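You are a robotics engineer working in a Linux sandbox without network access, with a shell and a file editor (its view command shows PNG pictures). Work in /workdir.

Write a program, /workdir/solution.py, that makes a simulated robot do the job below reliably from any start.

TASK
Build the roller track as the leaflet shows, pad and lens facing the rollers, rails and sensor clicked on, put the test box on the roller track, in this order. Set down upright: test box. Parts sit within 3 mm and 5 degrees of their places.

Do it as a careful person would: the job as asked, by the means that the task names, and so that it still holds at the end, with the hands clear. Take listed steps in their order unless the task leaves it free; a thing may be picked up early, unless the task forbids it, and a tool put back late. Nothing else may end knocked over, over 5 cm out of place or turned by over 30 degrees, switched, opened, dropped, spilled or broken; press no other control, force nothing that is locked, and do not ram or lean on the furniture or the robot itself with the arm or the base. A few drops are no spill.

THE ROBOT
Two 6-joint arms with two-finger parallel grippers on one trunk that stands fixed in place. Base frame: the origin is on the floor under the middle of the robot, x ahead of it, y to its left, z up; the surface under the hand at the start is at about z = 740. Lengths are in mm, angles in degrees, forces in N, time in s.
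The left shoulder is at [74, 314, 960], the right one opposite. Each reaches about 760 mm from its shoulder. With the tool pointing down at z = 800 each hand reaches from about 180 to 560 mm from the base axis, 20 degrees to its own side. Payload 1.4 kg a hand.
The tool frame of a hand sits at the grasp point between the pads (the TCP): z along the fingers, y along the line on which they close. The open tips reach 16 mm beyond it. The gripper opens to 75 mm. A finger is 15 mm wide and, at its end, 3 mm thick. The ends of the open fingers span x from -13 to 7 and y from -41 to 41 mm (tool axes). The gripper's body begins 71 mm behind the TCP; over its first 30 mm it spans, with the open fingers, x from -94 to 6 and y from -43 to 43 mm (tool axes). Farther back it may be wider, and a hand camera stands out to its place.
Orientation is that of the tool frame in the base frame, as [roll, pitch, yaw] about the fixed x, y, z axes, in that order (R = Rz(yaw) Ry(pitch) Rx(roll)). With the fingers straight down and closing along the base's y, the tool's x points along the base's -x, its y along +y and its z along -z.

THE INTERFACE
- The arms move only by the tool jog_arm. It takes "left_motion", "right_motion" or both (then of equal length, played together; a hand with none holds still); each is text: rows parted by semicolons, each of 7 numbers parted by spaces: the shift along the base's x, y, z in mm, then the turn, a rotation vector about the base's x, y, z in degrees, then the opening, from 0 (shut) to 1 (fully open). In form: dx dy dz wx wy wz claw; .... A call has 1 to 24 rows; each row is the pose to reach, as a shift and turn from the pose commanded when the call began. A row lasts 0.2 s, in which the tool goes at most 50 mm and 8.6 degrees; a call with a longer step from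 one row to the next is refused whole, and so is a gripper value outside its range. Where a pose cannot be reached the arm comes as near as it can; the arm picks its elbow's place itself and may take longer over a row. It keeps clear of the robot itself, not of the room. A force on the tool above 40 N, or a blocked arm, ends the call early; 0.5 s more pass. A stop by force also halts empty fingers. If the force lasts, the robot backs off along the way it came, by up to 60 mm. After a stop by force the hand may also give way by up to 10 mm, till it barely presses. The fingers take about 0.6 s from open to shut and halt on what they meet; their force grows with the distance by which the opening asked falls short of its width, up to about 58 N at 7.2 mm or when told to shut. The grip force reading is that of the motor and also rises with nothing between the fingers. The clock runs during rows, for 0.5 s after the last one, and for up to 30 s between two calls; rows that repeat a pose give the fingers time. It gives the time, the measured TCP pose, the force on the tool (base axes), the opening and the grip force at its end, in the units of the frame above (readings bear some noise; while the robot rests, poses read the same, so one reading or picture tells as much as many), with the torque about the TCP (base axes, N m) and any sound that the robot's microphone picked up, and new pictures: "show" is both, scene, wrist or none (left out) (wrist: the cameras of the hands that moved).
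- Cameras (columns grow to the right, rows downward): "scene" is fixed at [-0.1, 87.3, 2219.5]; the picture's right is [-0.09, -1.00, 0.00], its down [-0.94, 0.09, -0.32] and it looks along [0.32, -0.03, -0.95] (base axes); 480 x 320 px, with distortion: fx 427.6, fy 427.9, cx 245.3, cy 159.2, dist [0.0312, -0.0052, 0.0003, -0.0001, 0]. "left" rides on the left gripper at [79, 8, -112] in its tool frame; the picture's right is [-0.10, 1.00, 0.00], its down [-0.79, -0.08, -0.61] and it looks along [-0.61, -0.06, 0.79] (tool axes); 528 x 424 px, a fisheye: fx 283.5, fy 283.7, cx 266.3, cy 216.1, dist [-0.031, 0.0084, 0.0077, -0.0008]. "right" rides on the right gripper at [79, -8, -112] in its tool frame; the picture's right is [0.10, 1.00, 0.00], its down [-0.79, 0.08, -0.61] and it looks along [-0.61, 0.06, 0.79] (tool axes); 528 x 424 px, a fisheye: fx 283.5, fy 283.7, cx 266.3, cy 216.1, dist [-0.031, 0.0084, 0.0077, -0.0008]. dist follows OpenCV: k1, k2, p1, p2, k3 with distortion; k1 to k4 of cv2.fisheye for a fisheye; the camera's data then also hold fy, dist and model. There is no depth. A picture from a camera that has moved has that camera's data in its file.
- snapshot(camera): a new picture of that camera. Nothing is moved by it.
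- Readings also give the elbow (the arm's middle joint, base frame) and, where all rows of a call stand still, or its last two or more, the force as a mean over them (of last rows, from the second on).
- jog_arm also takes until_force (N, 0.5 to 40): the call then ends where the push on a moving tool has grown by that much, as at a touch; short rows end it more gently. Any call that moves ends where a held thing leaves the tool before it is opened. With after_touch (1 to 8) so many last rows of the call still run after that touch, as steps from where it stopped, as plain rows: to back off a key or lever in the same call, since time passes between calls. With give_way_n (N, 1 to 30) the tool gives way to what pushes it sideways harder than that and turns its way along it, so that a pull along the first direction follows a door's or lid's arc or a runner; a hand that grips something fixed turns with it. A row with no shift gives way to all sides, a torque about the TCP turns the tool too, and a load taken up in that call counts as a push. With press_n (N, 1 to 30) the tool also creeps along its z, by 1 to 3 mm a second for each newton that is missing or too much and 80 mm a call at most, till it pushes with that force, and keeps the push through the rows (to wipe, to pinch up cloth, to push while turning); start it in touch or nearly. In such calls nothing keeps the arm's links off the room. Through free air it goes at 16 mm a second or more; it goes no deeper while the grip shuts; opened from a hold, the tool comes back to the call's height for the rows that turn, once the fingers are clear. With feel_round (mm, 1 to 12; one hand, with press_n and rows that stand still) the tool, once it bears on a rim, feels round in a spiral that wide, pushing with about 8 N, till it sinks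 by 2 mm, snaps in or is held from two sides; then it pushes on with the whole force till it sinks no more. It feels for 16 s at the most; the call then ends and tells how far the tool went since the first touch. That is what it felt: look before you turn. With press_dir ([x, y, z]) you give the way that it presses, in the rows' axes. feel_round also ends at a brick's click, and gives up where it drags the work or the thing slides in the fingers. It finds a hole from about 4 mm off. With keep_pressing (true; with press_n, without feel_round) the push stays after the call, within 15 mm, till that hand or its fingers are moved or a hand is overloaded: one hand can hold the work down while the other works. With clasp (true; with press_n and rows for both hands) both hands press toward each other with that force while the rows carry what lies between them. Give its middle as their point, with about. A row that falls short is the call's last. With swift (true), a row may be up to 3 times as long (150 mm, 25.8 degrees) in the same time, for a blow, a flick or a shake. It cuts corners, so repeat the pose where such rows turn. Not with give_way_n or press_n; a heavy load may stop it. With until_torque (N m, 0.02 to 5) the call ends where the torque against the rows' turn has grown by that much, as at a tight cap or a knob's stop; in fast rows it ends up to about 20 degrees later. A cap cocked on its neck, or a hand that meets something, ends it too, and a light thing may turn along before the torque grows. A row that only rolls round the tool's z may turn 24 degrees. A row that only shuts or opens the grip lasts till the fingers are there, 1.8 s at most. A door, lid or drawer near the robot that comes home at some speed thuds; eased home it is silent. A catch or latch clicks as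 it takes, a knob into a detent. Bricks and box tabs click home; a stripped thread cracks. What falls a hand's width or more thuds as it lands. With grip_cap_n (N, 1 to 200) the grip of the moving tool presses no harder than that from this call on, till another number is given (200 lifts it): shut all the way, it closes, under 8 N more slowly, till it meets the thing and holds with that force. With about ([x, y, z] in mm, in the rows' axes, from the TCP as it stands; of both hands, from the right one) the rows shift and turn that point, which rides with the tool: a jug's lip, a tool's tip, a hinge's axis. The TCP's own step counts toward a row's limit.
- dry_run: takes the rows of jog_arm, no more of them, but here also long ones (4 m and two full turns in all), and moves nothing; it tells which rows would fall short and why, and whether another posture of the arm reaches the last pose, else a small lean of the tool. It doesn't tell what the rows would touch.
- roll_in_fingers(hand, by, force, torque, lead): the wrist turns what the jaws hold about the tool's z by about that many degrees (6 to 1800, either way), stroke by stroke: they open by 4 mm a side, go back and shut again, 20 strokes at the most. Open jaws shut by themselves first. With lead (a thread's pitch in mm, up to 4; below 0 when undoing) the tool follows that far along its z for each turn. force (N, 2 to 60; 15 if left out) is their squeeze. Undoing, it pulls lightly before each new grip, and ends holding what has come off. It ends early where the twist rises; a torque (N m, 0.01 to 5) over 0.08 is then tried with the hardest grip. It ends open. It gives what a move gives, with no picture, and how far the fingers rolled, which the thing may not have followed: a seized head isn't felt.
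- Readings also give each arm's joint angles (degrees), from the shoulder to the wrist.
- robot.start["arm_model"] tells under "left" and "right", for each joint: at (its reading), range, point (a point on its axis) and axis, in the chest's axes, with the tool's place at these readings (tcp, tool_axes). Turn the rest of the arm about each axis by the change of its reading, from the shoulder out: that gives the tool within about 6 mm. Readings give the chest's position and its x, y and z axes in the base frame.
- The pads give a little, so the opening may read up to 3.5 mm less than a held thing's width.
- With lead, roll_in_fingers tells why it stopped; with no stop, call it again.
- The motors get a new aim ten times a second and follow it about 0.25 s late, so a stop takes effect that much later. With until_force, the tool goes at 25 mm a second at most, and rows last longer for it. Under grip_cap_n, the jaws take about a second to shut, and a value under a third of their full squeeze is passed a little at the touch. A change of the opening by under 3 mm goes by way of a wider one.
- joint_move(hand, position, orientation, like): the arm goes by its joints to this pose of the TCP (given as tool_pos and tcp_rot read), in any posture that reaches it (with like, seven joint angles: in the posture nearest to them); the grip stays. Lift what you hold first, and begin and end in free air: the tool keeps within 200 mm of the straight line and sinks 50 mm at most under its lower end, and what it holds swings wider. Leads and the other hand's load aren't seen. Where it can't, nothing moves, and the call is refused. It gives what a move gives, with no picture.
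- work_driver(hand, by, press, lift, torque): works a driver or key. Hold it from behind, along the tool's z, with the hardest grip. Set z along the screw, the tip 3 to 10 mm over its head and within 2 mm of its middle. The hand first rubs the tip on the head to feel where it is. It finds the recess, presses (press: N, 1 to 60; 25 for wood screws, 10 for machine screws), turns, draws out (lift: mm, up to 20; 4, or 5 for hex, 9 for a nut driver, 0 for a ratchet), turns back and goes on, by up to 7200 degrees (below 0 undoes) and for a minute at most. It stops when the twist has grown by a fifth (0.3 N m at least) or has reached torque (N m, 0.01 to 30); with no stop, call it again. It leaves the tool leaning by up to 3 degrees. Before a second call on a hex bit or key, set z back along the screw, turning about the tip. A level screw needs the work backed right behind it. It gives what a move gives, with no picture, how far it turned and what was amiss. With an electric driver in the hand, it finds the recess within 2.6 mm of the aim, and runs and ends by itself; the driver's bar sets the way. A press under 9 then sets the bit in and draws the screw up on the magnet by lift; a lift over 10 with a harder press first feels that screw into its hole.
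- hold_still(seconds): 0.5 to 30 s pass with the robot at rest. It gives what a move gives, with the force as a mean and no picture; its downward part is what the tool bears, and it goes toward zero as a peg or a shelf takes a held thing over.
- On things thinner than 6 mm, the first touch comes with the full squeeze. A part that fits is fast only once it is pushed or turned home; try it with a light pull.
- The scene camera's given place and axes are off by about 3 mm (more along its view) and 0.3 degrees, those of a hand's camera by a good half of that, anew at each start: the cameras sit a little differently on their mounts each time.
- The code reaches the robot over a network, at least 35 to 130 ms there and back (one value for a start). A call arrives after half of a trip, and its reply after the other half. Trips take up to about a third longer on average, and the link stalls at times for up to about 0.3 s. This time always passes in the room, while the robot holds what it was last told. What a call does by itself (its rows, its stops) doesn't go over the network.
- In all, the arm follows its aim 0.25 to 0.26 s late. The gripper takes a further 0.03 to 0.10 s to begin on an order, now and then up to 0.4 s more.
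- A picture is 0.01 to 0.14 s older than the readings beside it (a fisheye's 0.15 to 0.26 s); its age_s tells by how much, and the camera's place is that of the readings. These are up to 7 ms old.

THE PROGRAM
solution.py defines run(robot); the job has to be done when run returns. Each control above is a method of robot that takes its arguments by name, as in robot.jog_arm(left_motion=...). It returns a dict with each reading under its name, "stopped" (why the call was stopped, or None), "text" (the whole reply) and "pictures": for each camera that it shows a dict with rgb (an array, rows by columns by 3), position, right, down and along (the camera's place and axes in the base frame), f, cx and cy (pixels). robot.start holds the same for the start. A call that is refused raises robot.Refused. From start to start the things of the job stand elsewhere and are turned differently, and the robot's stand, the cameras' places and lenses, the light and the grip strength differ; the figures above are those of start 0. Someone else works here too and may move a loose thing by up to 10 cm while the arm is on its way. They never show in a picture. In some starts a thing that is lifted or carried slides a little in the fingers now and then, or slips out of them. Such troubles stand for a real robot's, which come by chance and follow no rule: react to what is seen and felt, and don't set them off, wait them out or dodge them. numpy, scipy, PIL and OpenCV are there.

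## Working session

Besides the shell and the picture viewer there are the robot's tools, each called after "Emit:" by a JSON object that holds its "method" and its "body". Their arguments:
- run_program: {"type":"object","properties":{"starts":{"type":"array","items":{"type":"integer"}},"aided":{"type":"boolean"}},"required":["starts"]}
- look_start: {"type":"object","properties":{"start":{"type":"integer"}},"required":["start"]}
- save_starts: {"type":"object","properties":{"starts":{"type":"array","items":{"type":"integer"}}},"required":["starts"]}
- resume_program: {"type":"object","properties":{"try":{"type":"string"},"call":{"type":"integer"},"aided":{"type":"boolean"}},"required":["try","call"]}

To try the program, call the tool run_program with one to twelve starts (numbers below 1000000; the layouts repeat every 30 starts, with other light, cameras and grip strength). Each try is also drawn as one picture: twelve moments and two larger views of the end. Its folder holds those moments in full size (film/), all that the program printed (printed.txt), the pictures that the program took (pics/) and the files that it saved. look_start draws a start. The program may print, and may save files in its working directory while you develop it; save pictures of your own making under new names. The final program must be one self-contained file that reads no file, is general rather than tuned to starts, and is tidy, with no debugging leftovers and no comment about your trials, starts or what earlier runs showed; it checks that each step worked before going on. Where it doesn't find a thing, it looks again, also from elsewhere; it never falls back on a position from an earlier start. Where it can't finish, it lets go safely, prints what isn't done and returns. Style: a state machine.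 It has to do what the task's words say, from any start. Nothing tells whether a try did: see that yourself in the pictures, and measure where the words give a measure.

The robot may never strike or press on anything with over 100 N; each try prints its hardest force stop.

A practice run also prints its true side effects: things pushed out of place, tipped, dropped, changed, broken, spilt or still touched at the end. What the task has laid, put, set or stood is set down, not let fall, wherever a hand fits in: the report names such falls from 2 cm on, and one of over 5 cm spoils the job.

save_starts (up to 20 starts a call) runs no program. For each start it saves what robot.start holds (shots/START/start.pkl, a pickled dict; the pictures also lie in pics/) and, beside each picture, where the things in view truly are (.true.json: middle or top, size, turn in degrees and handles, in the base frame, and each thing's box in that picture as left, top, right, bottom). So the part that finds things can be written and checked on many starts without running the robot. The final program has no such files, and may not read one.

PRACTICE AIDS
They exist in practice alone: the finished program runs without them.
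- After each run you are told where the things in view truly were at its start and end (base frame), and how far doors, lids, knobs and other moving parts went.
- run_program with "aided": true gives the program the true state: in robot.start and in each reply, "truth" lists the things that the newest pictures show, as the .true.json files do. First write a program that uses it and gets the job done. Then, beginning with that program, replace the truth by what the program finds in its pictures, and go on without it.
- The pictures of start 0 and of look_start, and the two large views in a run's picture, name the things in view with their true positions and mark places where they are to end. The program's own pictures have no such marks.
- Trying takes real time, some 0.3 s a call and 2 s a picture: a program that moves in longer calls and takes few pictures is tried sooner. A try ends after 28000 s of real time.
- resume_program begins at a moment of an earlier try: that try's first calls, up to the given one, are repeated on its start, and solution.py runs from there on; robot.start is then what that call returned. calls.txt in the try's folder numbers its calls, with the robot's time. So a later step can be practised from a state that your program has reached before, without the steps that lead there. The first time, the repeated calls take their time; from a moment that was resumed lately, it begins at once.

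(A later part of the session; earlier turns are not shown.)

```bash
cd /workdir/dev; cat src/p6_survey.py src/p7_worker.py
```

```text
# ---------------------------------------------------------------------------------------------
# Finding things anywhere on the table. A pattern is a list of layers (heights, weighted points):
# the points are laid over a map of the picture, as it would fall on planes at those heights.
# ---------------------------------------------------------------------------------------------

HUES = {'blue': (116, 40, 0.25), 'yellow': (-80, 14, 0.42), 'orange': (-33, 19, 0.4), 'brown': (-52, 19, 0.14),
        'green': (-140, 40, 0.2)}     # hue, its spread and the least saturation, all against the table's grey


def ramp(value, middle, width):
    return np.clip(0.5 + (value - middle) / width, 0, 1)


def colours(view):
    """For each colour that matters, how surely each pixel has it."""
    if view.colours:
        return view.colours
    level = np.log((view.smooth + 4) / (view.grey + 4))
    red, blue = level[..., 0] - level[..., 1], level[..., 2] - level[..., 1]
    hue, saturation = np.degrees(np.arctan2(blue, red)), np.hypot(red, blue)
    maps = {name: ramp(-np.abs(hue - middle), -spread, 8) * ramp(saturation, least, least / 2)
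            for name, (middle, spread, least) in HUES.items()}
    maps['dark'] = ramp(-level.max(2), 0.95, 0.3)
    maps['grey'] = ramp(-saturation, -0.25, 0.1)
    weakest, square = view.smooth.min(2), np.ones((21, 21))
    maps['ink'] = ramp(1 - weakest / np.maximum(cv2.morphologyEx(weakest, cv2.MORPH_CLOSE, square), 1), 0.22, 0.25)
    maps['bright'] = ramp(weakest / np.maximum(cv2.morphologyEx(weakest, cv2.MORPH_OPEN, square[:7, :7]), 1), 1.15, 0.3)
    view.colours.update(maps)
    return maps


def weighted(points, total):
    return np.c_[points, np.full(len(points), total / len(points))]


def patch(x0, x1, y0, y1, step=1.5):
    return grid(np.arange(x0 + step / 2, x1, step), np.arange(y0 + step / 2, y1, step))


def block_pattern(half, height, rim=9):
    """A block shows its colour all over its footprint, at every height, and not around it."""
    x, y, z = half
    around = patch(-x - rim, x + rim, -y - rim, y + rim)
    around = around[(np.abs(around) > (x + 1, y + 1)).any(1)]
    return [((height - z + 2, height + z - 1), np.vstack([weighted(patch(-x, x, -y, y), 1), weighted(around, -0.6)]))]


def bars(x0, x1, ys, total, width=10):
    return weighted(np.vstack([patch(x0, x1, y - width / 2, y + width / 2) for y in ys]), total)


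def leaflet_pattern():
    """The title and the eight drawings are inked, the rows between them are blank."""
    drawings = [a + offset for a in (-155, -52, 52, 155) for offset in span(28, 4)]
    gaps, row = [a + offset for a in (-103, 0, 103) for offset in span(4, 2)], span(200, 4)
    rows = [(272, row[row < 8], 0.2), (272, row[row > 30], -0.2), (290, row, -0.1), (218, row, -0.15),
            (180, drawings, 0.4), (138, row, -0.2), (102, row[row > -45], -0.15), (50, drawings, 0.4), (75, gaps, -0.1)]
    slant = np.radians(LEAFLET_SLANT)
    return [([b * np.sin(slant)], weighted(grid(a, [b * np.cos(slant)]), total)) for b, a, total in rows]


LEAFLET_SLANT = 55.0
FRAME_PATTERN = [([PLATE_TOP], np.vstack([bars(-156, 187, (-67, 67), 1), bars(-156, 187, (-48, 48), -0.5),
                                          bars(-186, -162, (-67, 67), -0.15), bars(193, 217, (-67, 67), -0.15)])),
                 ([17], weighted(np.vstack([patch(x - 7, x + 7, -50, 50) for x in (-143, 135)]), 0.3))]
CRADLE_PATTERN = [([8, 28], np.vstack([bars(-145, 145, (-69, 69), 1, 14), bars(-145, 145, (-95, 95), -0.6),
                                       bars(-170, -150, (-69, 69), -0.2), bars(150, 170, (-69, 69), -0.2)]))]


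def pattern_scores(view, image, pattern, yaws, area, cell):
    """The pattern's score at every yaw and every cell of an area (middle, reach), and the cells."""
    border = int(max(norm(points[:, :2]).max() for _, points in pattern) / cell) + 1
    xs, ys = (middle + span(reach + border * cell, cell) for middle, reach in zip(*area))
    cells = grid(xs, ys, [TABLE]).reshape(len(xs), len(ys), 3)
    size = fft.next_fast_len(len(xs), True), fft.next_fast_len(len(ys), True)
    spectra = np.zeros((len(yaws), size[0], size[1] // 2 + 1), np.complex64)
    for heights, points in pattern:
        planes = [view.pixels(cells + (0, 0, height)) for height in heights]
        layer = fft.rfft2(np.mean([sample(image, uv) * view.sees(uv) for uv in planes], 0, np.float32), size)
        for spectrum, yaw in zip(spectra, yaws):
            index = np.rint(-points[:, :2] @ rot((0, 0, yaw))[:2, :2].T / cell).astype(int)
            kernel = np.bincount(np.ravel_multi_index(index.T, size, 'wrap'), points[:, 2], size[0] * size[1])
            spectrum += layer * fft.rfft2(kernel.reshape(size).astype(np.float32))
    inner = np.s_[border:len(xs) - border, border:len(ys) - border]
    return fft.irfft2(spectra, size)[(..., *inner)], cells[inner]


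def match_pattern(view, image, pattern, yaws, area, count=1):
    """The best few places of a pattern as (score, pose on the table)."""
    scores, cells = pattern_scores(view, image, pattern, yaws, area, 5.0)
    found = []
    for _ in range(count):
        k, i, j = np.unravel_index(scores.argmax(), scores.shape)
        scores[:, norm(cells - cells[i, j]) < 15] = -1
        close = yaws[k] + (yaws[1] - yaws[0]) * span(1, 0.25)
        fine, places = pattern_scores(view, image, pattern, close, (cells[i, j, :2], (12, 12)), 2.0)
        k, i, j = np.unravel_index(fine.argmax(), fine.shape)
        found.append((float(fine.max()), flat(*places[i, j, :2], close[k])))
    return sorted(found, key=lambda result: -result[0])


def levelled(T, like):
    """T with the height and the tilt of another pose."""
    return displaced(like, difference(like, T) * [1, 1, 0, 0, 0, 1])


def fit_on_table(view, shape, candidates):
    """Of some rough poses of a big shape, the one whose edges fit best, and that fit."""
    results = []
    for T in candidates:
        expected = inv(view.T) @ T
        fit = refine(view, shape, expected, expected, expected, (8, 8, 0.5, 0.1, 0.1, 3), sigmas=(2, 1.4, 1, 0.7, 0.7))
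        results.append((levelled(view.T @ fit.M, T), fit))
    return max(results, key=lambda result: result[1].share)


def shown(view, M, points, others):
    """The pixels of points of a shape at pose M in camera axes, and which of them nothing else hides."""
    P = carry(M, points)
    free = view.sees(view.project(P))
    for other, M_other in others:
        free &= ~other.hides(inv(M_other)[:3, 3], carry(inv(M_other), P), 1.5)
    return view.project(P), free


def colour_share(view, kind, T, others=()):
    """How much of the picture's area that a part at pose T would fill has the part's colour."""
    M = inv(view.T) @ T
    uv, free = shown(view, M, kind.skin, others)
    rays = inv(M)[:3, 3] - kind.skin
    areas = np.maximum((rays * kind.normals).sum(1), 0) / norm(rays) ** 3 * free
    share = sample(colours(view)[kind.colour], uv[None])[0] @ areas / max(areas.sum(), 1e-12)
    log('      colour', kind.colour, round(share, 2), free.sum())
    return share


def mark_rating(view, kind, T, others=()):
    """From -0.5 to 0.5 for each mark in sight: how well it agrees with a pose."""
    M, rating = inv(view.T) @ T, 0
    for colour, points in kind.marks:
        uv, free = shown(view, M, points, others)
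        free &= ~Shape([centred(*kind.half)]).hides(inv(M)[:3, 3], points, -0.45)
        rating += (sample(colours(view)[colour], uv[None])[0] - 0.5) @ free / max(free.sum(), len(points) / 2)
    return rating


def block_of(thing, margin=0):
    return thing.T, -thing.kind.half - margin, thing.kind.half + margin


def known_blocks(site, but=None):
    """The blocks that fill all that is on the map and has a colour."""
    blocks = [(site.leaflet, (-212, 0, 0), (212, 297, 0)), (site.cradle, (-148, -81, 0), (148, 81, 38))]
    blocks += [block_of(thing, 3) for thing in site.things if thing is not but and thing.kind is not ROLLER]
    return [block for block in blocks if block[0] is not None and block[0] is not but]


def find_frame(view):
    found = match_pattern(view, colours(view)['bright'], FRAME_PATTERN, range(0, 360, 4), ((480, 0), (250, 400)), 3)
    T, fit = fit_on_table(view, FRAME, [T @ flip for _, T in found for flip in (np.eye(4), flat(31, 0, 180, 0))])
    return T if fit.good(0.4, 200) else None


def find_leaflet(view):
    (score, T), = match_pattern(view, colours(view)['ink'], leaflet_pattern(), range(-135, -44, 6), ((650, 0), (300, 500)))
    return T @ turn(x=LEAFLET_SLANT) if score > 0.25 else None


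def find_cradle(view, area):
    (score, T), = match_pattern(view, colours(view)['brown'], CRADLE_PATTERN, range(-90, 90, 4), area)
    return T if score > 0.3 else None


def count_rollers(site, view):
    """Maps the rollers in the cradle; an empty slot shows wood."""
    for T in site.slots(site.cradle):
        uv = view.pixels(carry(T, grid([-3, 0, 3], span(45, 5), [2])))
        blue, brown = (sample(colours(view)[colour], uv[None]).mean() for colour in ('blue', 'brown'))
        kind = BRAKE if blue > 0.5 else ROLLER if brown < 0.4 else None
        if kind in site.missing() and view.sees(uv).mean() > 0.8:
            site.things.append(Thing(kind, T))


def find_block(view, kind, area, lie=None):
    """The best place for a part by its colour, and the score of that place. It stands on the table unless a lie is given."""
    lie = kind.lies[0] if lie is None else lie
    half, yaws = np.abs(np.rint(lie[:3, :3])) @ kind.half, range(0, 180, int(min(600 / kind.half.max(), 30)))
    pattern = block_pattern(half, lie[2, 3])
    (score, T), = match_pattern(view, colours(view)[kind.colour] - 0.35, pattern, yaws, area)
    return T @ lie, score


def take_stock(site, view):
    """Adds to the map what it lacks and the view shows."""
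    if site.frame is None:
        site.frame = find_frame(view)
    if site.leaflet is None:
        site.leaflet = find_leaflet(view)
    if site.frame is None:
        return
    if site.cradle is None or any(kind.round for kind in site.missing()):
        T = find_cradle(view.without(known_blocks(site, site.cradle)), site.work_area())
        if T is not None and view.sees(view.pixels(np.array(site.slots(T))[:, :3, 3])).all():
            site.things = [thing for thing in site.things if not site.rests_in(site.cradle, thing)]
            site.cradle = T
            count_rollers(site, view)
    for kind in site.missing():
        if not kind.round:
            rest, dropped = view.without(known_blocks(site)), kind in site.dropped
            T, score = max((find_block(rest, kind, site.work_area(), lie) for lie in kind.lies[:None if dropped else 1]),
                           key=lambda found: found[1])
            log('found', kind.name, round(score, 2), T[:2, 3], round(yaw_of(T)))
            if score > (0.28 if dropped else 0.36):
                site.things.append(Thing(kind, T))
                if dropped:
                    site.things[-1].doubt()


def unrest_meter(kind, centre, obstacles):
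    """A function that tells, for a stack of poses near a point, by how much a part lacks support or cuts into things."""
    cell, reach = 5.0, 140 + kind.half.max()
    axes = [centre[0] + span(reach, cell), centre[1] + span(reach, cell), TABLE + np.arange(-10, 130, cell)]
    near = obstacles.distances(centre[None], 0) < 1.3 * reach
    field = np.array([obstacles.distances(grid([x], *axes[1:])[:, None], 0, near).min(-1) for x in axes[0]])
    field = field.reshape([len(axis) for axis in axes])
    hull = grid(*(np.linspace(-h, h, int(h / 6) + 2) for h in kind.half))
    hull = hull[(np.abs(hull) == kind.half).sum(1) > 1]
    if kind is STOP:
        hull = np.vstack([hull, grid([-11], [-44, 0, 44], [-1, 25])])
    sides = rot(np.arange(0, 360, 30)[:, None] * (0, 0, 1))[:, :, 0]

    def unrest(T):
        points = carry(T, hull)
        gaps = ndimage.map_coordinates(field, ((points - [axis[0] for axis in axes]) / cell).T, order=1, mode='nearest').T
        on_side = (points - T[:, None, :3, 3]) @ sides.T > 0
        return np.maximum(np.where(on_side, gaps[..., None], 99).min(1).max(1), -gaps.min(1))

    return unrest


def rested(kind, T):
    """A pose, put exactly on the table if the part nearly stands or lies on it."""
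    lie = kind.nearest_lie(T)
    level = flat(*T[:2, 3], yaw_of(T @ inv(lie))) @ lie
    return level if abs(T[2, 3] - level[2, 3]) < 10 and np.abs(T[2, :3] - level[2, :3]) @ kind.half < 8 else T


# ---------------------------------------------------------------------------------------------
# Moving about and seeing from the hand
# ---------------------------------------------------------------------------------------------

CAMERA_TURNS = grid([0], [0], [-8, 0, 8], span(6, 0.6), span(6, 0.6), span(3, 1.5))
TABLE_SHIFTS = grid(span(20, 2.5), span(20, 2.5), span(8, 4), [0], [0], span(9, 3))
SEAT_SHIFTS = grid(span(10, 2), span(10, 2), span(14, 2), [0], [0], [0])
AIR_SHIFTS = grid(span(20, 2.5), span(20, 2.5), span(20, 2.5), [0], [0], span(4, 4))
SLIDES = grid(span(14, 2), span(1.5, 1.5), span(12, 2), [0], span(14, 2), [0])


class Worker:
    """The two arms and the map.

    arm is the one at work. held is the pose in its tool of the part that it holds, gripped that pose as it was when
    the fingers shut or the part last slid. giver is the arm that holds a part out for the other to take.
    """

    def __init__(self, robot):
        self.robot, self.site = robot, Site()
        self.arms = {hand: Arm(robot, hand, self.site.sightings[hand]) for hand in SIDE}
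        self.arm, self.move, self.held, self.gripped = self.arms['right'], None, None, None
        self.giver = None

    def load(self):
        return None if self.held is None else self.move.thing

    def travel(self, T, pace=1.0):
        arm, balls = self.arm, gripper_balls(round(max(self.arm.opening, self.arm.claw * FULL_OPENING)))
        if self.load():
            load = part_balls(self.load().kind)
            balls = np.vstack([balls, np.c_[carry(self.held, load[:, :3]), load[:, 3] + 8]])
        arm.follow(route(arm.hand, arm.aim, arm.aim_for(T), balls, self.site.obstacles(self.load())), pace)

    def park(self, hand):
        self.arm = self.arms[hand]
        if not self.arm.parked:
            self.travel(parking(hand, np.array(self.robot.start['pictures']['scene']['position'])))
            self.arm.parked = True

    def take_turn(self, hand):
        if not self.giver:
            self.park(OTHER[hand])
        self.arm = self.arms[hand]

    def look_at(self, point, distance, **wishes):
        hand, T = viewpoint(self.site, point, distance, **wishes)
        self.take_turn(hand)
        self.travel(T)
        if self.arm.claw < 1:
            self.arm.set_opening(FULL_OPENING)
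        return self.arm.look()

    def look_over(self, thing, distance, rays):
        """Looks at a part from another side than along the rays, and adds the new ray to them."""
        half = thing.kind.half
        view = self.look_at(thing.T[:3, 3] + (0, 0, half[2] * (not thing.fallen)), distance + half.max() * thing.fallen,
                            unlike=rays, length=thing.T[:3, half.argmax()] * half.max() * thing.fallen)
        rays.append(self.arm.ray())
        return view

    def hiders(self, view, but=()):
        """The shapes that may hide something else in a view, with their poses in the camera's axes."""
        return [(thing.kind.shape, inv(self.arm.mount) @ self.held if thing is self.load() else inv(view.T) @ thing.T)
                for thing in self.site.things if thing not in but]

    def surroundings(self, view, thing):
        return self.hiders(view, [thing]) + [(FRAME, inv(view.T) @ self.site.frame)]

    def fix_on_frame(self, view, wide=True):
        """Finds the camera's true pose from the frame and what is built into it."""
        shape, inside = self.site.model(self.site.frame, self.load())
        expected = inv(view.T) @ self.site.frame
        others = self.hiders(view, inside + [t for t in self.site.things if t is not self.load() and self.site.rests_in(self.site.cradle, t)])
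        starts = [expected] + (search(view, shape, expected, np.eye(4), CAMERA_TURNS, others) if wide else [])
        fit = best_fit(view, shape, starts, expected, inv(self.arm.mount), (6, 6, 6, 2, 2, 2), others)
        if not fit.good(0.5, 80):
            if wide:
                raise Trouble('the frame is not seen')
            return self.fix_on_frame(view)
        self.arm.anchor(view, self.site.frame @ inv(fit.M))

    def fit_standing(self, view, shape, guesses, others):
        """The fit of a shape that stands on the table near one of the guesses."""
        fits = []
        for T in guesses:
            expected, about = inv(view.T) @ T, inv(view.T) @ pose(T[:3, 3])
            starts = [expected] + search(view, shape, expected, about, TABLE_SHIFTS, others, 1 + 2 // len(guesses))
            fits.append(best_fit(view, shape, starts, expected, about, (20, 20, 4, 1, 1, 10), others))
        return max(fits, key=lambda fit: fit.share)

    def find_cradle(self, view):
        site = self.site
        shape, inside = site.model(site.cradle, self.load())
        fit = self.fit_standing(view, shape, [site.cradle], self.hiders(view, inside))
        if not fit.good(0.55, 80):
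            raise Trouble('the cradle is not where it was')
        T = levelled(view.T @ fit.M, site.cradle)
        self.arm.anchor(view, T @ inv(fit.M))
        for roller in inside:
            roller.T = T @ inv(site.cradle) @ roller.T
        site.cradle = T

    def find_by_colour(self, view, thing):
        return find_block(view.without(known_blocks(self.site, thing)), thing.kind, (thing.T[:2, 3], (120, 120)))

    def find_on_table(self, view, thing, wide):
        """Finds a loose part by its edges, and with wide also by its colour all around."""
        kind, others, guesses = thing.kind, self.surroundings(view, thing), [thing.T]
        if wide and upright(thing.T):
            T, score = self.find_by_colour(view, thing)
            log('   colour', round(score, 2), difference(thing.T, T)[:2], round(yaw_of(T) - yaw_of(thing.T)))
            guesses += [T @ turn(z=angle) for angle in ((0, 22.5, 45, 67.5) if kind is SENSOR else (0,))]
        fit = self.fit_standing(view, kind.shape, guesses, others)
        if kind.front and wide and upright(thing.T):
            fit = self.tell_front(view, thing, levelled(view.T @ fit.M, thing.T), others)
        T = levelled(view.T @ fit.M, thing.T)
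        if not (fit.good(0.55, 20) and colour_share(view, kind, view.T @ fit.M, others) > 0.45 and (wide or close(T, thing.T, 7, 4))):
            if wide:
                raise Trouble(f'the {kind.name} is not where it was')
            return self.find_on_table(view, thing, True)
        self.arm.anchor(view, T @ inv(fit.M))
        thing.T = facing_like(kind, T, thing.T)

    def tell_front(self, view, thing, T, others):
        """Of the fits that differ by whole sides of the part, the one that agrees with its mark."""
        kind = thing.kind
        poses = [T @ turn(z=angle) for angle in range(0, 360, 90 if kind is SENSOR else 180)]
        fits = [self.fit_standing(view, kind.shape, [T], others) for T in poses]
        ratings = [fit.share + mark_rating(view, kind, view.T @ fit.M, others)
                   + 0.3 * (thing.sure and close(T, thing.T, 20, 20)) for T, fit in zip(poses, fits)]
        log('   facing', np.array2string(np.array(ratings), precision=2))
        thing.sure = np.diff(sorted(ratings))[-1] > 0.25
        return fits[np.argmax(ratings)]

    def find_fallen(self, view, thing):
        """Finds how a part that has slipped out has come to rest. Where the picture leaves a choice, its foot has moved least."""
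        site, kind, others, options = self.site, thing.kind, self.surroundings(view, thing), []
        foot, centre = grid([-1, 1], [-1, 1], [-1]) * kind.half, np.r_[thing.T[:2, 3], TABLE + 30]
        rest, unrest = view.without(known_blocks(site, thing)), unrest_meter(kind, centre, site.obstacles(thing))
        for lie, height in product(kind.lies, (0, ROLLER_TOP)[:1 + site.over_frame(thing, 60)]):
            found, _ = find_block(rest, kind, (centre[:2], (130, 130)), raised(lie, height))
            for angle in range(0, 360, 90 if kind is SENSOR and upright(lie) else 180):
                T = displaced(found, (0, 0, 0, 0, 0, angle))
                fit = self.fit_standing(view, kind.shape, [pose((*centre[:2], T[2, 3]), T[:3, :3]), T], others)
                T = view.T @ fit.M
                if fit.good(0.5, 20) and colour_share(view, kind, T, others) > 0.4:
                    moved = norm((carry(T, foot) - carry(thing.T, foot))[:, :2]).mean()
                    lack = max(unrest(rested(kind, T)[None])[0] - 4, 0)
                    options.append((fit.share + mark_rating(view, kind, T, others) / 2 - min(moved, 40) / 400 - lack / 50, fit.M))
                    log('   lie', T[:3, 2], T[:3, 3], '%.2f %.2f %.1f %.2f' % (fit.share, mark_rating(view, kind, T, others), lack, options[-1][0]))
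        if not options:
            raise Trouble(f'the {kind.name} is not where it fell')
        best, M = max(options, key=lambda option: option[0])
        thing.T = rested(kind, view.T @ M)
        self.arm.anchor(view, thing.T @ inv(M))
        axis = 0 if kind.front and upright(thing.T) else 2
        thing.sure = not (kind.marks and any(rating > best - 0.15 and other[:3, axis] @ M[:3, axis] < 0.5 for rating, other in options))
        thing.fallen = not thing.sure

    def find_offered(self, view, thing):
        """Finds the camera's true pose from the part that the other hand holds out."""
        view.cover_gripper(inv(self.giver.true()) @ view.T, self.giver.opening)
        shape, expected = thing.kind.shape, inv(view.T) @ thing.T
        starts = [expected] + search(view, shape, expected, expected, AIR_SHIFTS)
        fit = best_fit(view, shape, starts, expected, expected, (12, 12, 12, 3, 3, 3))
        if not (fit.good(0.55, 30) and colour_share(view, thing.kind, view.T @ fit.M) > 0.45):
            raise Trouble(f'the {thing.kind.name} is not seen in the other hand')
        self.arm.anchor(view, thing.T @ inv(fit.M))

    def find_in_holder(self, view, thing, holder):
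        """Finds a part in or on the frame or the cradle; the camera's pose is known."""
        kind, (shape, inside) = thing.kind, self.site.model(holder, thing)
        others = self.hiders(view, inside + [thing]) + [(shape, inv(view.T) @ holder)]
        expected = inv(view.T) @ thing.T
        starts = [expected] + search(view, kind.shape, expected, expected, SEAT_SHIFTS, others, 2)
        lengthwise = 1 if kind is STOP and not view.looks_down_on(thing.T) else 4
        fit = best_fit(view, kind.shape, starts, expected, expected, (3, lengthwise, 3, 2, 2, 2), others, trust=0.2)
        T = view.T @ fit.M
        if not (fit.good(0.35 if kind is ROLLER else 0.5, 15) and colour_share(view, kind, T, others) > 0.4
                or kind is ROLLER and fit.good(0.62, 60)):
            raise Trouble(f'the {kind.name} is not where it should be')
        slot = min(self.site.slots(holder), key=lambda slot: norm(slot[:3, 3] - T[:3, 3]))
        off = carry(inv(slot) @ T, kind.feet)
        sunk = kind.round and np.abs(off[:, ::2]).max() < 7
        thing.T = pose(carry(slot, (0, off[:, 1].mean(), 0)), thing.T[:3, :3]) if sunk else T

    def find(self, view, thing, wide=True):
        """Brings the pose of a part up to date."""
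        site = self.site
        if self.giver:
            self.find_offered(view, thing)
        elif thing.fallen:
            with suppress(Trouble):
                self.fix_on_frame(view)
            self.find_fallen(view, thing)
        elif site.rests_in(site.cradle, thing):
            self.find_cradle(view)
            self.find_in_holder(view, thing, site.cradle)
        elif site.over_frame(thing) and not site.on_table(thing):
            self.fix_on_frame(view, wide)
            self.find_in_holder(view, thing, site.frame)
        elif site.over_frame(thing, 80) and thing.sure and self.hidden(view, thing):
            self.fix_on_frame(view, wide)
        else:
            if site.over_frame(thing, 80):
                with suppress(Trouble):
                    self.fix_on_frame(view, wide)
            self.find_on_table(view, thing, wide)

    def hidden(self, view, thing):
        return shown(view, inv(view.T) @ thing.T, thing.kind.skin, self.surroundings(view, thing))[1].mean() < 0.22

    def neighbours_moved(self, view):
        """Follows the other loose parts near the hand, which someone may have shifted: whether any was."""
        site, moved = self.site, False
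        for thing in site.things:
            if thing is not self.move.thing and site.on_table(thing) and norm(thing.T[:2, 3] - view.T[:2, 3]) < 330:
                T, score = self.find_by_colour(view, thing)
                if score > 0.45 and colour_share(view, thing.kind, thing.T) < 0.3 and norm(T[:2, 3] - thing.T[:2, 3]) > 25:
                    log('   MOVED', thing.kind.name, thing.T[:2, 3], T[:2, 3], round(score, 2))
                    thing.T, thing.sure, moved = T, not thing.kind.front, True
        return moved

    def find_in_hand(self, view, wide):
        """Brings held up to date. Without wide, a part that is too hidden is taken to sit as before."""
        kind, about = self.move.thing.kind, inv(self.arm.mount)
        expected = about @ self.gripped
        others = [(self.site.model(self.site.frame, self.move.thing)[0], inv(view.T) @ self.site.frame)]
        firm = best_fit(view, kind.shape, [about @ self.held], expected, about, (1.8, 1, 1.8, 0.5, 1.4, 0.5), others)
        starts = [firm.M] + search(view, kind.shape, expected, about, SLIDES, others, 2 if wide else 1)
        slid = best_fit(view, kind.shape, starts, expected, about, (5, 1.5, 5, 0.5, 5, 0.5), others)
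        better = slid.share > firm.share + 0.04 + 3.5 / (firm.count + 1)
        fit = slid if better and (slid.count > 0.7 * firm.count or not firm.good(0.45, 15)) else firm
        if fit.good(0.45, 15) and (kind is ROLLER or colour_share(view, kind, view.T @ fit.M, others) > 0.4):
            self.held = self.arm.mount @ fit.M
            self.gripped = self.held if fit is slid else self.gripped
        elif wide:
            raise Trouble(f'the {kind.name} is not seen in the hand')

    def gripping(self, excess=3):
        return self.move.width - 5.5 < self.arm.opening < self.move.width + excess

    def check_grip(self, excess=3):
        if not self.gripping(excess):
            raise Trouble(f'the grip is {self.arm.opening:.1f} mm wide, not {self.move.width:.0f}')
```

```bash
cd /workdir/dev; cat src/p8_job.py; cat hooks.py
```

```text
# ---------------------------------------------------------------------------------------------
# The job
# ---------------------------------------------------------------------------------------------

HOVER = 5.0
PATIENCE = 25
LOOKOUTS = [(-220, 0), (-100, -330), (-100, 330), (-40, 0), (100, -200), (100, 200), (-220, -250), (-220, 250), (-140, -500), (-140, 500)]


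class Job(Worker):
    """The state machine: each state is a method that gives the next one.

    survey -> choose -> approach -> grasp -> bring -> align -> find_seat -> push_home -> release -> verify
    -> choose ... -> review -> finish. Trouble in any state leads to recover.
    """

    def __init__(self, robot):
        super().__init__(robot)
        self.troubles, self.attempts, self.pressed = 0, 0, False
        self.sought = self.landing = self.given = None

    def run(self):
        state = self.survey
        while state and self.troubles < PATIENCE + 8:
            try:
                state = state()
            except Exception as trouble:    # besides Trouble: a refused call, or a sum that fails on an odd picture
                log(traceback.format_exc()) if type(trouble) is not Trouble else None
                print(f'{state.__name__}: {trouble}')
                self.troubles += 1
                state = self.recover if self.troubles < PATIENCE + 5 else self.let_go
        undone = [kind.name for kind, seats in leaflet_steps() for seat in seats if not self.site.filled(seat)]
        print('Not done: ' + ', '.join(undone) if undone else 'The track is built and the test box is on it.')

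    def scene(self):
        for hand in SIDE:
            self.park(hand)
        return View(self.robot.snapshot(camera='scene')['pictures']['scene'])

    def survey(self):
        """Maps all that is not built in; what the scene camera does not show is sought with the hands."""
        site, view, before = self.site, self.scene(), self.site.things
        site.things, site.cradle = [t for t in before if t.seat is not None or site.rests_in(site.frame, t)], None
        take_stock(site, view)
        middle = np.array([500, 0]) if site.frame is None else site.work_area()[0]
        places = list(middle + LOOKOUTS)
        if site.cradle is not None and any(kind.round for kind in site.missing()):
            places.insert(0, site.cradle[:2, 3])
        for x, y in places:
            if site.missing():
                with suppress(Trouble):
                    take_stock(site, self.look_at(np.array([x, y, TABLE]), 380))
        if site.frame is None:
            print('The frame is not found.')
            return self.finish
        for hand, arm in self.arms.items():
            if not arm.sightings.places:
                self.fix_on_frame(self.look_at(site.frame[:3, 3], 320, hands=[hand]))
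        return self.choose

    def choose(self):
        site = self.site
        if self.giver:
            return self.reach_over
        kind, seats = site.open_step()
        loose = [thing for thing in site.things if thing.seat is None]
        if kind is None:
            return self.review
        if self.troubles >= PATIENCE or not any(thing.kind is kind for thing in loose):
            return self.finish
        if not all(thing.sure for thing in loose):
            return self.inspect
        self.move, self.attempts = self.plan(kind, seats, loose), 0
        if self.move is None:
            print(f'There is no way to place the {kind.name}.')
            return self.finish
        self.sought = self.move.thing
        return self.approach

    def plan(self, kind, seats, loose):
        """What has toppled is stood up first; then what is in the way is put by; then the step itself is done."""
        site = self.site
        for thing in loose:
            move = thing.kind.falls and not upright(thing.T) and plan_righting(site, thing)
            if move:
                return move
        for thing in loose:
            if thing.kind is not kind and (site.in_the_way(thing) or kind is RAIL and len(seats) == 2 and gets_hemmed_in(site, thing)):
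                move, _ = plan_move(site, [thing], dict(leaflet_steps())[thing.kind][0], aside=True)
                if move:
                    return move
        seat = max(seats, key=lambda s: norm((site.frame @ s)[:2, 3] - loose[0].T[:2, 3])) if kind.round else seats[0]
        things = [thing for thing in loose if thing.kind is kind]
        return plan_move(site, [thing for thing in things if site.over_frame(thing) and not site.on_table(thing) and not kind.round] or things, seat)[0]

    def inspect(self):
        """Looks at a part from close by, to tell its front from its back, or how it has fallen."""
        thing, rays = next(thing for thing in self.site.things if not thing.sure), []
        self.sought = thing
        while not thing.sure:
            if len(rays) == 4:
                raise Trouble(f'the front of the {thing.kind.name} is not seen')
            self.find(self.look_over(thing, 190, rays), thing)
            if len(rays) == 4 and not upright(thing.T):
                thing.sure, thing.fallen = True, False
        return self.choose

    def approach(self):
        move = self.move
        self.take_turn(move.hand)
        self.arm.claw, self.arm.clicked, self.pressed = move.opening / FULL_OPENING, False, False
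        planned = move.thing.T @ move.pick
        self.travel(backed(planned, LOOK_HEIGHT))
        view = self.arm.look()
        return self.grasp if self.still_there(view, planned, True) and not self.neighbours_moved(view) else self.choose

    def still_there(self, view, planned, wide):
        """Finds the part that is to be picked up: whether the planned grasp still fits it."""
        self.find(view, self.move.thing, wide)
        return self.move.thing.sure and close(planned, self.move.thing.T @ self.move.pick, 14, 6)

    def grasp(self):
        arm, move, thing = self.arm, self.move, self.move.thing
        planned = thing.T @ move.pick
        if not arm.reaches(planned):
            self.site.shunned[arm.hand].append(planned)
            self.troubles += 0.25
            return self.choose
        tips = carry(planned, grid([-7, 7], [-move.opening / 2, move.opening / 2], [16]))
        clearance = carry(thing.T, thing.kind.skin)[:, 2].max() + 9 - tips[:, 2].min()
        for _ in range(4):
            arm.move(backed(thing.T @ move.pick, clearance))
            if not self.still_there(arm.look(), planned, False):
                arm.move(backed(arm.true(), 40))
                return self.choose
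            off = untwist(inv(backed(thing.T @ move.pick, clearance)) @ arm.true())
            log('   hover', off)
            if abs(off[1]) < 0.18 * (move.opening - move.width) and norm(off[:3]) < 5 and norm(off[3:]) < 2.5:
                break
        for attempt in range(4):
            arm.move(thing.T @ move.pick, step=12)
            log('   down', untwist(inv(thing.T @ move.pick) @ arm.true()))
            if close(thing.T @ move.pick, arm.true(), 3 + attempt, 6):
                break
        else:
            raise Trouble('the fingers are held up above the part')
        off = untwist(inv(thing.T @ move.pick) @ arm.true()) * (1, 0, 1, 0, 1, 0)
        arm.set_opening(0, grip_cap_n=thing.kind.squeeze)
        self.check_grip(3 + 25 * abs(planned[2, 1]))    # a part that is gripped askew may tip into the fingers only as it is lifted
        self.held = self.gripped = inv(move.grasp @ twist(off))
        if self.giver:
            return self.take_over
        arm.move((backed if self.site.on_table(thing) else raised)(arm.true(), LOOK_HEIGHT), step=20)
        self.check_grip()
        return self.bring if move.rest[2, 3] < TABLE + 150 else self.offer

    def offer(self):
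        """Holds out a part that had toppled."""
        arm = self.arm
        self.travel(self.tool_for(0), 0.8)
        view = arm.look()
        self.check_grip()
        self.find_in_hand(view, True)
        self.move.thing.T = arm.true() @ self.held
        self.site.waiting = arm_solids(arm.hand, arm.true(), arm.opening)
        self.giver, self.given, self.held, self.arm = arm, (self.move, self.held), None, self.arms[OTHER[arm.hand]]
        return self.reach_over

    def reach_over(self):
        giver, (move, held) = self.giver, self.given
        self.attempts += 1
        if self.attempts <= 3 and self.troubles < PATIENCE:
            self.move = plan_taking(self.site, move.thing, move.thing.T, giver.hand, giver.true(), move.opening)[0]
            if self.move:
                return self.approach
        self.park(OTHER[giver.hand])
        self.site.shunned[giver.hand].append(move.place @ move.grasp)
        self.arm, self.move, self.held, self.gripped, self.giver, self.site.waiting = giver, move, held, held, None, []
        raise Trouble(f'the other hand cannot take the {move.thing.kind.name}')

    def take_over(self):
        """Both hands hold the part: the giver lets go and clears away."""
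        taker, giver, held = self.arm, self.giver, self.held
        self.giver, self.held, self.site.waiting = None, None, arm_solids(taker.hand, taker.true(), taker.opening)
        try:
            giver.set_opening(self.given[0].opening)
            giver.move(backed(giver.true(), LOOK_HEIGHT), step=20)
            self.park(giver.hand)
        finally:
            self.arm, self.held, self.site.waiting = taker, held, []
            self.move = plan_ending(self.site, self.move, held) or self.move
        return self.bring

    def bring(self):
        """Carries the part to its place. If it has slid in the fingers, the end of the move is planned anew."""
        move = self.move
        self.travel(self.tool_for(move.thing.kind.entry + 35), 0.8)
        self.check_grip()
        self.measure(wide=True)
        if close(inv(move.grasp), self.held, 6, 4) and strain(move.hand, self.arm.reading_for(self.tool_for(0))) < 60:
            return self.align
        self.move = plan_ending(self.site, move, self.held, move.seat) or move
        return self.align if close(self.move.place, move.place, 20, 15) else self.bring

    def measure(self, wide=False):
        """Looks at the held part and at what it is to go into; gives its feet's offsets from their places."""
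        site, move, view = self.site, self.move, self.arm.look()
        self.check_grip()
        self.find_in_hand(view, wide)
        if move.seat is not None or site.rests_in(site.frame, Thing(move.thing.kind, move.rest)):
            self.fix_on_frame(view, wide)
        elif move.thing.kind.round:
            before = inv(site.cradle)
            self.find_cradle(view)
            move.place, move.rest = site.cradle @ before @ move.place, site.cradle @ before @ move.rest
        part, feet = self.arm.true() @ self.held, move.thing.kind.feet
        off = (carry(part, feet) - carry(move.place, feet)) @ move.rest[:3, :3]
        log('   feet', *off, 'turn', difference(move.place, part)[3:] @ move.rest[:3, :3])
        return off

    def tool_for(self, height):
        """The pose of the tool that has the held part at a height over its place."""
        return raised(self.move.place, height) @ inv(self.held)

    def steer(self, shift=(0, 0)):
        """Brings the held part just over its seat, or by a shift beside it, and notes the aim that lands it there."""
        arm, move, kind = self.arm, self.move, self.move.thing.kind
        aside = pose(move.rest[:3, :2] @ shift)
        for attempt in range(6):
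            arm.move(aside @ self.tool_for(kind.entry + HOVER), 12)
            off = np.abs(self.measure() - (*shift, kind.entry + HOVER)).max(0)
            if (off < np.array([*kind.aim, 4]) * (1 + 0.15 * attempt)).all():
                break
        if off.max() > 7:
            raise Trouble(f'the {kind.name} does not come over its seat')
        self.landing = raised(arm.aim_for(aside @ self.tool_for(0), friction=kind is not RAIL), kind.entry) @ self.held
        arm.clicked = False

    def align(self):
        kind = self.move.thing.kind
        if self.move.seat is None and not kind.round:
            return self.set_down
        self.steer()
        return self.find_pins if kind is RAIL else self.find_post if kind is SENSOR else self.push_home

    def rub(self, rows, size, depths, forces):
        """Wiggles the part about the pose landing, with the depth and the push going from one value to another."""
        kind = self.move.thing.kind
        k, fraction = np.arange(rows), np.linspace(0, 1, rows)
        waves = np.c_[np.sin(3 * np.pi * fraction if kind.click else 1.4 * k), np.sin(1.4 * k), np.sin(0.85 * k)]
        waves = np.vstack([waves * size * kind.wiggle, np.zeros((2, 3))])
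        depth, force = (np.interp(np.r_[fraction, 1, 1], (0, 0.8), values) for values in (depths, forces))
        shifts = np.c_[waves[:, :2], -depth] @ self.move.rest[:3, :3].T
        aims = displaced(self.landing, np.c_[shifts, waves[:, 2:] * (0, 0, 1)]) @ inv(self.held)
        with suppress(Trouble):     # a blocked arm only ends the push; the look that follows tells how it went
            self.arm.play(np.array([self.arm.loaded(aim, push) for aim, push in zip(aims, force)]))

    def correct_landing(self, x=1, y=1, yaw=1):
        """Takes the error that the arm is seen to make out of landing, along the chosen axes of the seat."""
        R, error = self.move.rest[:3, :3], difference(self.arm.true() @ self.held, self.move.place)
        self.landing = displaced(self.landing, np.r_[R @ (error[:3] @ R * (x, y, 0)), 0, 0, yaw * error[5]])

    def ease_off(self, height):
        self.arm.aim_at(raised(self.landing, height) @ inv(self.held))

    def push_home(self):
        """Lowers a part that does not click into its seat. Once its slots guide it, it only has to sit right across."""
        kind, depth = self.move.thing.kind, 0
        for attempt in range(5):
            self.rub(8, 1, (depth, kind.entry), (0, 4 if kind.round else 2))
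            off = self.measure()
            height, astray = off[:, 2].max(), norm(off[:, :2].mean(0) * kind.play)
            guided = height < max(kind.entry / 2, 5)
            if guided and (attempt == 4 or height < 5 + 2 * attempt and astray < 1.3 + 0.2 * attempt):
                return self.release
            self.correct_landing(*(kind.play + (kind is BOX,) if guided else ()))
            depth = kind.entry - 8 if guided else -HOVER
            self.ease_off(-depth)
        raise Trouble(f'the {kind.name} does not go home')

    def find_pins(self):
        """Rubs a rail over its pins with a light push till it drops onto them."""
        move, entry, depth = self.move, self.move.thing.kind.entry, 0
        for _ in range(5):
            self.rub(22, 1, (depth, depth), (1, 3.5))
            off = self.measure()
            self.correct_landing()
            if off[:, 2].min() < entry - 4 and np.abs(off[:, :2]).max() > 5:
                raise Trouble('the rail is beside its pins')
            if self.arm.clicked or off[:, 2].max() < entry - 4.5:
                return self.click_home if close(move.place, move.rest, 5, 2) else self.release
            depth = max(entry - off[:, 2].mean(), 1) if off[:, 2].min() < entry - 3 else 0
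            self.ease_off(-depth or HOVER)
        raise Trouble('the rail does not find its pins')

    def find_post(self):
        """Lowers the sensor onto its post. Where it stays on top, it is tried a little to one side."""
        arm, move = self.arm, self.move
        across = np.cross((move.place @ move.grasp)[:3, 1], (0, 0, 1)) @ move.rest[:3, :2]
        for shift in (1.8, -1.8, 0, 3.3, -3.3, 0):
            arm.aim_at(raised(self.landing, -SENSOR.entry - 1) @ inv(self.held), 4)
            off = self.measure()
            if arm.clicked or off[0, 2] < 5.5 and norm(off[0, :2]) < 5:
                return self.click_home
            arm.move(raised(arm.true(), SENSOR.entry + HOVER + 2 - off[0, 2]), 8)
            self.steer(shift * across)
        raise Trouble('the sensor does not find its post')

    def click_home(self):
        entry = self.move.thing.kind.entry
        for force in (5, 8, 12):
            if not self.arm.clicked:
                self.rub(8, 0.3, (entry, entry), (force - 4, force))
        return self.release

    def set_down(self):
        """Stands a part on the table."""
        self.arm.move(self.tool_for(12), 12)
        self.arm.aim_at(self.arm.loaded(self.arm.aim_for(self.tool_for(-2)), 3), 6)
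        return self.release

    def release(self):
        arm, move = self.arm, self.move
        arm.aim_at(raised(arm.aim_for(arm.true()), -3))
        if not upright(move.thing.T):
            move.thing.doubt()
        move.thing.T, self.held = move.rest, None
        arm.set_opening(move.opening)
        arm.move(backed(arm.true(), LOOK_HEIGHT), step=20)
        return self.press_home if move.seat is not None and move.thing.kind.click and not arm.clicked else self.verify

    def press_home(self):
        """Presses with the shut fingertips on a part that is on its pins but has not clicked."""
        arm, move = self.arm, self.move
        top = carry(move.rest, (move.grasp[0, 3], 0, move.thing.kind.half[2]))
        tool = pose(top, (move.place @ move.grasp)[:3, :3]) @ pose((0, 0, -18))
        arm.set_opening(0, grip_cap_n=10)
        for _ in range(2):
            arm.move(raised(tool, 22), 12)
            self.fix_on_frame(arm.look())
        aim = arm.aim_for(tool)
        for force in (4, 8, 12, 16, 20, 24):
            if not arm.clicked:
                with suppress(Trouble):
                    arm.aim_at(arm.loaded(aim, force), 6)
                log('   press', force, difference(tool, arm.true()))
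        self.pressed = True
        arm.aim_at(aim)
        arm.move(raised(tool, 30))
        arm.claw = move.opening / FULL_OPENING
        arm.move(backed(move.place @ move.grasp, LOOK_HEIGHT))
        return self.verify

    def verify(self):
        """Looks at the part that was let go. One that is not in its place stays loose and is picked up again."""
        thing, view = self.move.thing, self.arm.look()
        if self.move.seat is not None and any(thing.kind.play) and not view.looks_down_on(thing.T):
            view = self.look_over(thing, 190, [])
        self.find(view, thing)
        return self.judge

    def judge(self):
        move, thing, kind = self.move, self.move.thing, self.move.thing.kind
        off = untwist(inv(move.rest) @ thing.T)
        height = np.abs(carry(thing.T, kind.feet) - carry(move.rest, kind.feet))[:, 2].max()
        log('seated', off)
        if move.seat is None:
            return self.choose
        placed = height < 4 and abs(off[5]) < 4 and norm(off[:2]) < 4.5 and norm(off[:2] * kind.play) < 2.4 + 0.3 * thing.misses
        if (self.arms[move.hand].clicked or placed and self.pressed) if kind.click else placed:
            shift = np.zeros(3) if kind.click else move.rest[:3, :2] @ off[:2]
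            thing.seat, thing.T = move.seat, pose(shift) @ self.site.frame @ move.seat
        else:
            print(f'The {kind.name} is not in its place.')
            thing.misses += 1
            self.troubles += 1
        return self.choose

    def recover(self):
        arm = self.arm
        if self.load() and self.gripping():
            self.attempts += 1
            arm.move(raised(arm.true(), 45 * (arm.true()[2, 3] < TABLE + 170)), 8)
            if not upright(self.move.rest):
                self.move.place = self.move.rest = self.move.start.T @ self.move.pick @ inv(self.move.grasp)
            elif self.attempts % 3 == 0 or self.troubles >= PATIENCE:
                self.move.thing.misses += 1
                self.site.shunned[arm.hand].append(self.move.place @ self.move.grasp)
                self.move = plan_ending(self.site, self.move, self.held) or self.move
            return self.bring
        if self.move and self.move.hand == arm.hand and not arm.parked:
            self.site.shunned[arm.hand].append(self.move.thing.T @ self.move.pick)
            self.lose_load()
            with suppress(Trouble):
                arm.set_opening(max(self.move.opening, arm.opening))
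                arm.move(backed(arm.true(), 50 * (arm.true()[2, 3] < TABLE + 130)))
        if self.giver:
            return self.reach_over
        return self.finish if self.troubles >= PATIENCE else self.look_again if self.sought else self.survey

    def lose_load(self):
        thing, held, self.held = self.load(), self.held, None
        if thing and thing.kind.falls:
            thing.T = self.arm.true() @ held
            thing.T[2, 3] = min(thing.T[2, 3], TABLE + thing.kind.half[2] + PLATE_TOP * self.site.over_frame(thing))
            thing.doubt()
            self.site.dropped.add(thing.kind)

    def look_again(self):
        """Seeks the part in hand at its last place from other sides, before all is mapped anew."""
        thing, rays, self.sought = self.sought, [self.arm.ray()], None
        for distance in (230, 280, 230):
            view = self.look_over(thing, distance, rays)
            try:
                self.find(view, thing)
            except Trouble:
                if len(rays) > 2:
                    thing.doubt()
                continue
            return self.judge if self.move and self.move.thing is thing and close(self.move.rest, thing.T, 25, 25) else self.choose
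        self.site.things.remove(thing)
        return self.survey

    def review(self):
        """With the hands clear, checks in the scene picture that the coloured parts are still in their places."""
        view = self.scene()
        seen, _ = fit_on_table(view, self.site.model(self.site.frame)[0], [self.site.frame])
        view.T = self.site.frame @ inv(seen) @ view.T
        for thing in self.site.things:
            if thing.kind is not ROLLER and colour_share(view, thing.kind, thing.T, self.hiders(view, [thing])) < 0.2:
                thing.seat, self.sought = None, thing
                raise Trouble(f'the {thing.kind.name} has left its place')

    def let_go(self):
        """The last resort: lowers what is held till it touches something, and opens."""
        arm = self.arm
        if self.load():
            lowest = carry(arm.true() @ self.held, self.load().kind.skin)[:, 2].min()
            with suppress(Trouble):
                arm.aim_at(raised(arm.aim, TABLE - lowest - 10), 5, until_force=10)
            self.held = None
            arm.set_opening(self.move.opening)
            arm.move(backed(arm.true(), LOOK_HEIGHT))
        return self.finish

    def finish(self):
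        for hand in SIDE:
            self.park(hand)


def run(robot):
    Job(robot).run()


# ======================= development hooks (not in the final program) =======================
import pickle, time, traceback, os, json
np.set_printoptions(precision=1, suppress=True, linewidth=220)
_LOG = open('log.txt', 'w') if os.path.basename(os.path.dirname(os.getcwd())) == 'runs' else open(os.devnull, 'w')
_S = dict(clock=0, call=0, pics=[], fits=[], t0=time.time(), sight=[], truth=None)
def log(*a):
    print('%5.0f %4.0fs c%d p%d' % (_S['clock'], time.time() - _S['t0'], _S['call'], len(_S['pics']) - 1), *a, file=_LOG, flush=True)
_print = print
def print(*a, **k):
    if 'file' in k: return _print(*a, **k)
    log('PRINT', *a); _S['np'] = _S.get('np', 0) + 1
    if _S['np'] < 7 or str(a[0]).startswith(('Not done', 'The track is')): _print(str(a[0])[:110], **k)
class _Spy:
    def __init__(s, r): s._r = r; s.start = r.start; s.Refused = r.Refused
    def __getattr__(s, n):
        f = getattr(s._r, n)
        def g(**k):
            r = f(**k); _S['call'] += 1; _S['clock'] = r.get('clock', _S['clock'])
            if 'truth' in r:
                _S['truth'] = r['truth']
            if n == 'snapshot': _S['pics'].append(dict(cam=k['camera'], pic=r['pictures'][k['camera']], fits=[], truth=r.get('truth'), step=_S.get('state')))
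            extra = [l for l in r['text'].split('\n') if not l.startswith(('left', 'right', 'chest', 'clock', 'stops so', 'stopped in')) and n == 'jog_arm' or l.startswith('heard')]
            _S['last'] = r
            if extra or r.get('stopped'): log('REPLY', r.get('stopped'), extra)
            return r
        return g
def _state():
    j = _S['job']; s = j.site; m = j.move
    return dict(frame=s.frame, cradle=s.cradle, leaflet=s.leaflet, things=[(t.kind.name, t.T, t.seat) for t in s.things], held=j.held, target=m and s.things.index(m.thing) if m and m.thing in s.things else None, place=m and m.place)
_init = Job.__init__
def _init2(self, robot): _S['job'] = self; _init(self, robot)
Job.__init__ = _init2
_look = Arm.look
def _look2(self):
    v = _look(self); _S['pics'][-1].update(free=np.packbits(v.free), grey=v.grey, T=v.T, read=self.read, aim=self.aim, opening=self.opening, mount=self.mount, state=_state()); return v
Arm.look = _look2
_anchor = Arm.anchor
def _anchor2(self, view, T):
    _S['pics'][-1].update(T0=view.T, T=T); _anchor(self, view, T)
Arm.anchor = _anchor2
_best = best_fit
def best_fit(view, shape, starts, expected, about, spread, others=(), **k):
    f = _best(view, shape, starts, expected, about, spread, others, **k)
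    d = untwist(inv(about) @ f.M @ inv(expected) @ about)
    if _S['pics']:
        P, uv, n = visible_edges(view, shape, f.M, others)
        w = soft_match(*edges_near(view, uv, n, 3), .7)[1] if len(P) else np.zeros(0)
        _S['pics'][-1]['fits'].append(dict(uv=uv.astype('f4'), w=w.astype('f4'), M=f.M, expected=expected))
    log('      fit n%d %.2f of %d' % (len(shape.points), f.share, f.count), d)
    return f
for _n in [n for n in 'offer reach_over take_over survey choose inspect approach grasp bring align find_pins click_home find_post let_go push_home set_down release recover finish verify press_home review put_by give_up look_again judge'.split() if hasattr(Job, n)]:
    def _w(f):
        def g(self):
            m = self.move; _S['state'] = f.__name__
            log('STATE', f.__name__, *((m.thing.kind.name, m.hand, 'seat' if m.seat is not None else 'via', m.thing.T[:3, 3], m.place[:3, 3], 'tool', (m.thing.T@m.pick)[:3, 2], (m.place@m.grasp)[:3, 2], 'grasp', m.grasp[:3, 3], m.grasp[:3, 2]) if f.__name__ == 'approach' else ()))
            return f(self)
        g.__name__ = f.__name__
        return g
    setattr(Job, _n, _w(getattr(Job, _n)))
_run = run
def run(robot):
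    cv2.setNumThreads(1); _S['start'] = int(os.getcwd().split('start')[-1].split('_')[0]); _S['truth'] = robot.start.get('truth')
    try: _run(_Spy(robot))
    except Exception: log('CRASH', traceback.format_exc()); _print('CRASH')
    log('END')
    pickle.dump(_S['pics'], open('pics.pkl', 'wb'))
```

```bash
cd /workdir/runs; grep -n "grip is\|left the tool\|leaves the tool" */log.txt | grep -v "_start30[0-9][0-9][0-9]" | cut -c1-200 | head -50; cat ../dev/lg.sh
```

```text
014_start0/log.txt:403:  365  638s c212 p72 PRINT grasp: the grip is 0.3 mm wide, not 18
014_start3/log.txt:514:  471  870s c266 p92 REPLY stopped in row 5 (right hand): the held thing left the tool; the commanded pose is now the measured one ['stopped in row 5 (right hand): the held thin
014_start3/log.txt:515:  471  870s c266 p92 PRINT grasp: the right arm stopped: stopped in row 5 (right hand): the held thing left the tool; the commanded pose is now the measured one
014_start4/log.txt:402:  347  656s c209 p72 PRINT grasp: the grip is 0.2 mm wide, not 14
017_start37/log.txt:529:  546 1245s c359 p84 PRINT grasp: the grip is 0.2 mm wide, not 18
019_start70/log.txt:346:  429  862s c250 p59 PRINT grasp: the grip is 0.2 mm wide, not 14
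019_start70/log.txt:368:  466  912s c267 p62 PRINT grasp: the grip is 0.0 mm wide, not 14
019_start70/log.txt:431:  551 1063s c311 p71 PRINT grasp: the grip is 0.0 mm wide, not 18
019_start82/log.txt:306:  370  738s c228 p53 PRINT grasp: the grip is 0.1 mm wide, not 14
019_start82/log.txt:493:  583 1163s c346 p80 REPLY stopped in row 5 (right hand): the held thing left the tool; the commanded pose is now the measured one []
019_start82/log.txt:495:  583 1163s c346 p80 PRINT grasp: the right arm stopped: stopped in row 5 (right hand): the held thing left the tool; the commanded pose is now the measured one
022_start89/log.txt:289:  348  570s c205 p49 REPLY stopped in row 9 (left hand): the held thing left the tool; the commanded pose is now the measured one []
022_start89/log.txt:290:  348  570s c205 p49 PRINT bring: the left arm stopped: stopped in row 9 (left hand): the held thing left the tool; the commanded pose is now the measured one
023_start119/log.txt:680: 1044 2651s c477 p110 PRINT grasp: the grip is 59.2 mm wide, not 55
023_start119/log.txt:701: 1086 2732s c496 p113 PRINT grasp: the grip is 58.9 mm wide, not 55
025_start122/log.txt:321:  353  754s c243 p58 PRINT grasp: the grip is 0.0 mm wide, not 14
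025_start123/log.txt:341:  398  839s c251 p62 PRINT grasp: the grip is 0.0 mm wide, not 14
025_start128/log.txt:345:  387  786s c249 p59 REPLY stopped in row 6 (right hand): the held thing left the tool; the commanded pose is now the measured one []
025_start128/log.txt:346:  387  786s c249 p59 PRINT bring: the right arm stopped: stopped in row 6 (right hand): the held thing left the tool; the commanded pose is now the measured one
025_start129/log.txt:294:  335  714s c216 p51 PRINT grasp: the grip is 0.0 mm wide, not 14
028_start134/log.txt:358:  381  756s c257 p61 PRINT grasp: the grip is 0.1 mm wide, not 14
028_start135/log.txt:53:   75  118s c31 p6 REPLY stopped in row 13 (right hand): the held thing left the tool; the commanded pose is now the measured one []
028_start135/log.txt:54:   75  118s c31 p6 PRINT bring: the right arm stopped: stopped in row 13 (right hand): the held thing left the tool; the commanded pose is now the measured one
028_start135/log.txt:126:  136  229s c62 p12 REPLY stopped in row 6 (right hand): the held thing left the tool; the commanded pose is now the measured one []
028_start135/log.txt:127:  136  229s c62 p12 PRINT offer: the right arm stopped: stopped in row 6 (right hand): the held thing left the tool; the commanded pose is now the measured one
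#!/bin/bash
# lg.sh RUN_START pattern before after [nth]
f=/workdir/runs/${1%_*}_start${1#*_}/log.txt
n=$(grep -n -- "$2" $f | sed -n "${5:-1}p" | cut -d: -f1)
sed -n "$((n-$3>0?n-$3:1)),$((n+$4))p" $f | sed -E 's/^ *([0-9]+) +[0-9]+s (c[0-9]+) /\1 \2 /; s/STATE //; s/; the commanded pose is now the measured one//g; s/REPLY (.*) \[.stopped.*/REPLY \1/' | tr -s ' ' | grep -vE "${X:-zzzz}" | cut -c1-${W:-170}
```

```bash
cd /workdir/dev; X='colour|fit n' W=200 ./lg.sh 028_136 "not seen in the hand" 25 40
```

```text
544 c357 p84 judge
544 c357 p84 seated [-0.2 -0.8 0.5 -0.1 -0.5 -0.2]
544 c357 p84 choose
544 c357 p84 approach photo sensor right via [657. -41.9 765. ] [ 366.1 -145.3 765. ] tool [ 0.6 0.2 -0.7] [ 0.3 0.5 -0.8] grasp [ 0. 0. 18.] [-0.6 0. -0.8]
555 c360 p85 facing [1.04 0.04 0.09 0.02]
555 c360 p85 grasp
560 c364 p86 hover [ 2.3 0.5 -0.2 0.2 -0.1 -0.3]
562 c365 p86 down [-1.8 1. -0.4 -0.2 -0.1 -0.2]
565 c367 p86 bring
570 c371 p87 PRINT bring: the photo sensor is not seen in the hand
570 c371 p87 recover
572 c372 p87 bring
576 c376 p88 PRINT bring: the photo sensor is not seen in the hand
576 c376 p88 recover
578 c377 p88 bring
581 c381 p89 PRINT bring: the photo sensor is not seen in the hand
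581 c381 p89 recover
584 c382 p89 bring
589 c385 p90 PRINT bring: the photo sensor is not seen in the hand
589 c385 p90 recover
592 c386 p90 bring
594 c389 p91 PRINT bring: the photo sensor is not seen in the hand
594 c389 p91 recover
596 c390 p91 bring
598 c393 p92 feet [ 0.3 3.7 39.2] turn [ 0.2 -0.1 -0.1]
598 c393 p92 align
598 c393 p92 set_down
603 c395 p92 release
606 c398 p92 verify
```

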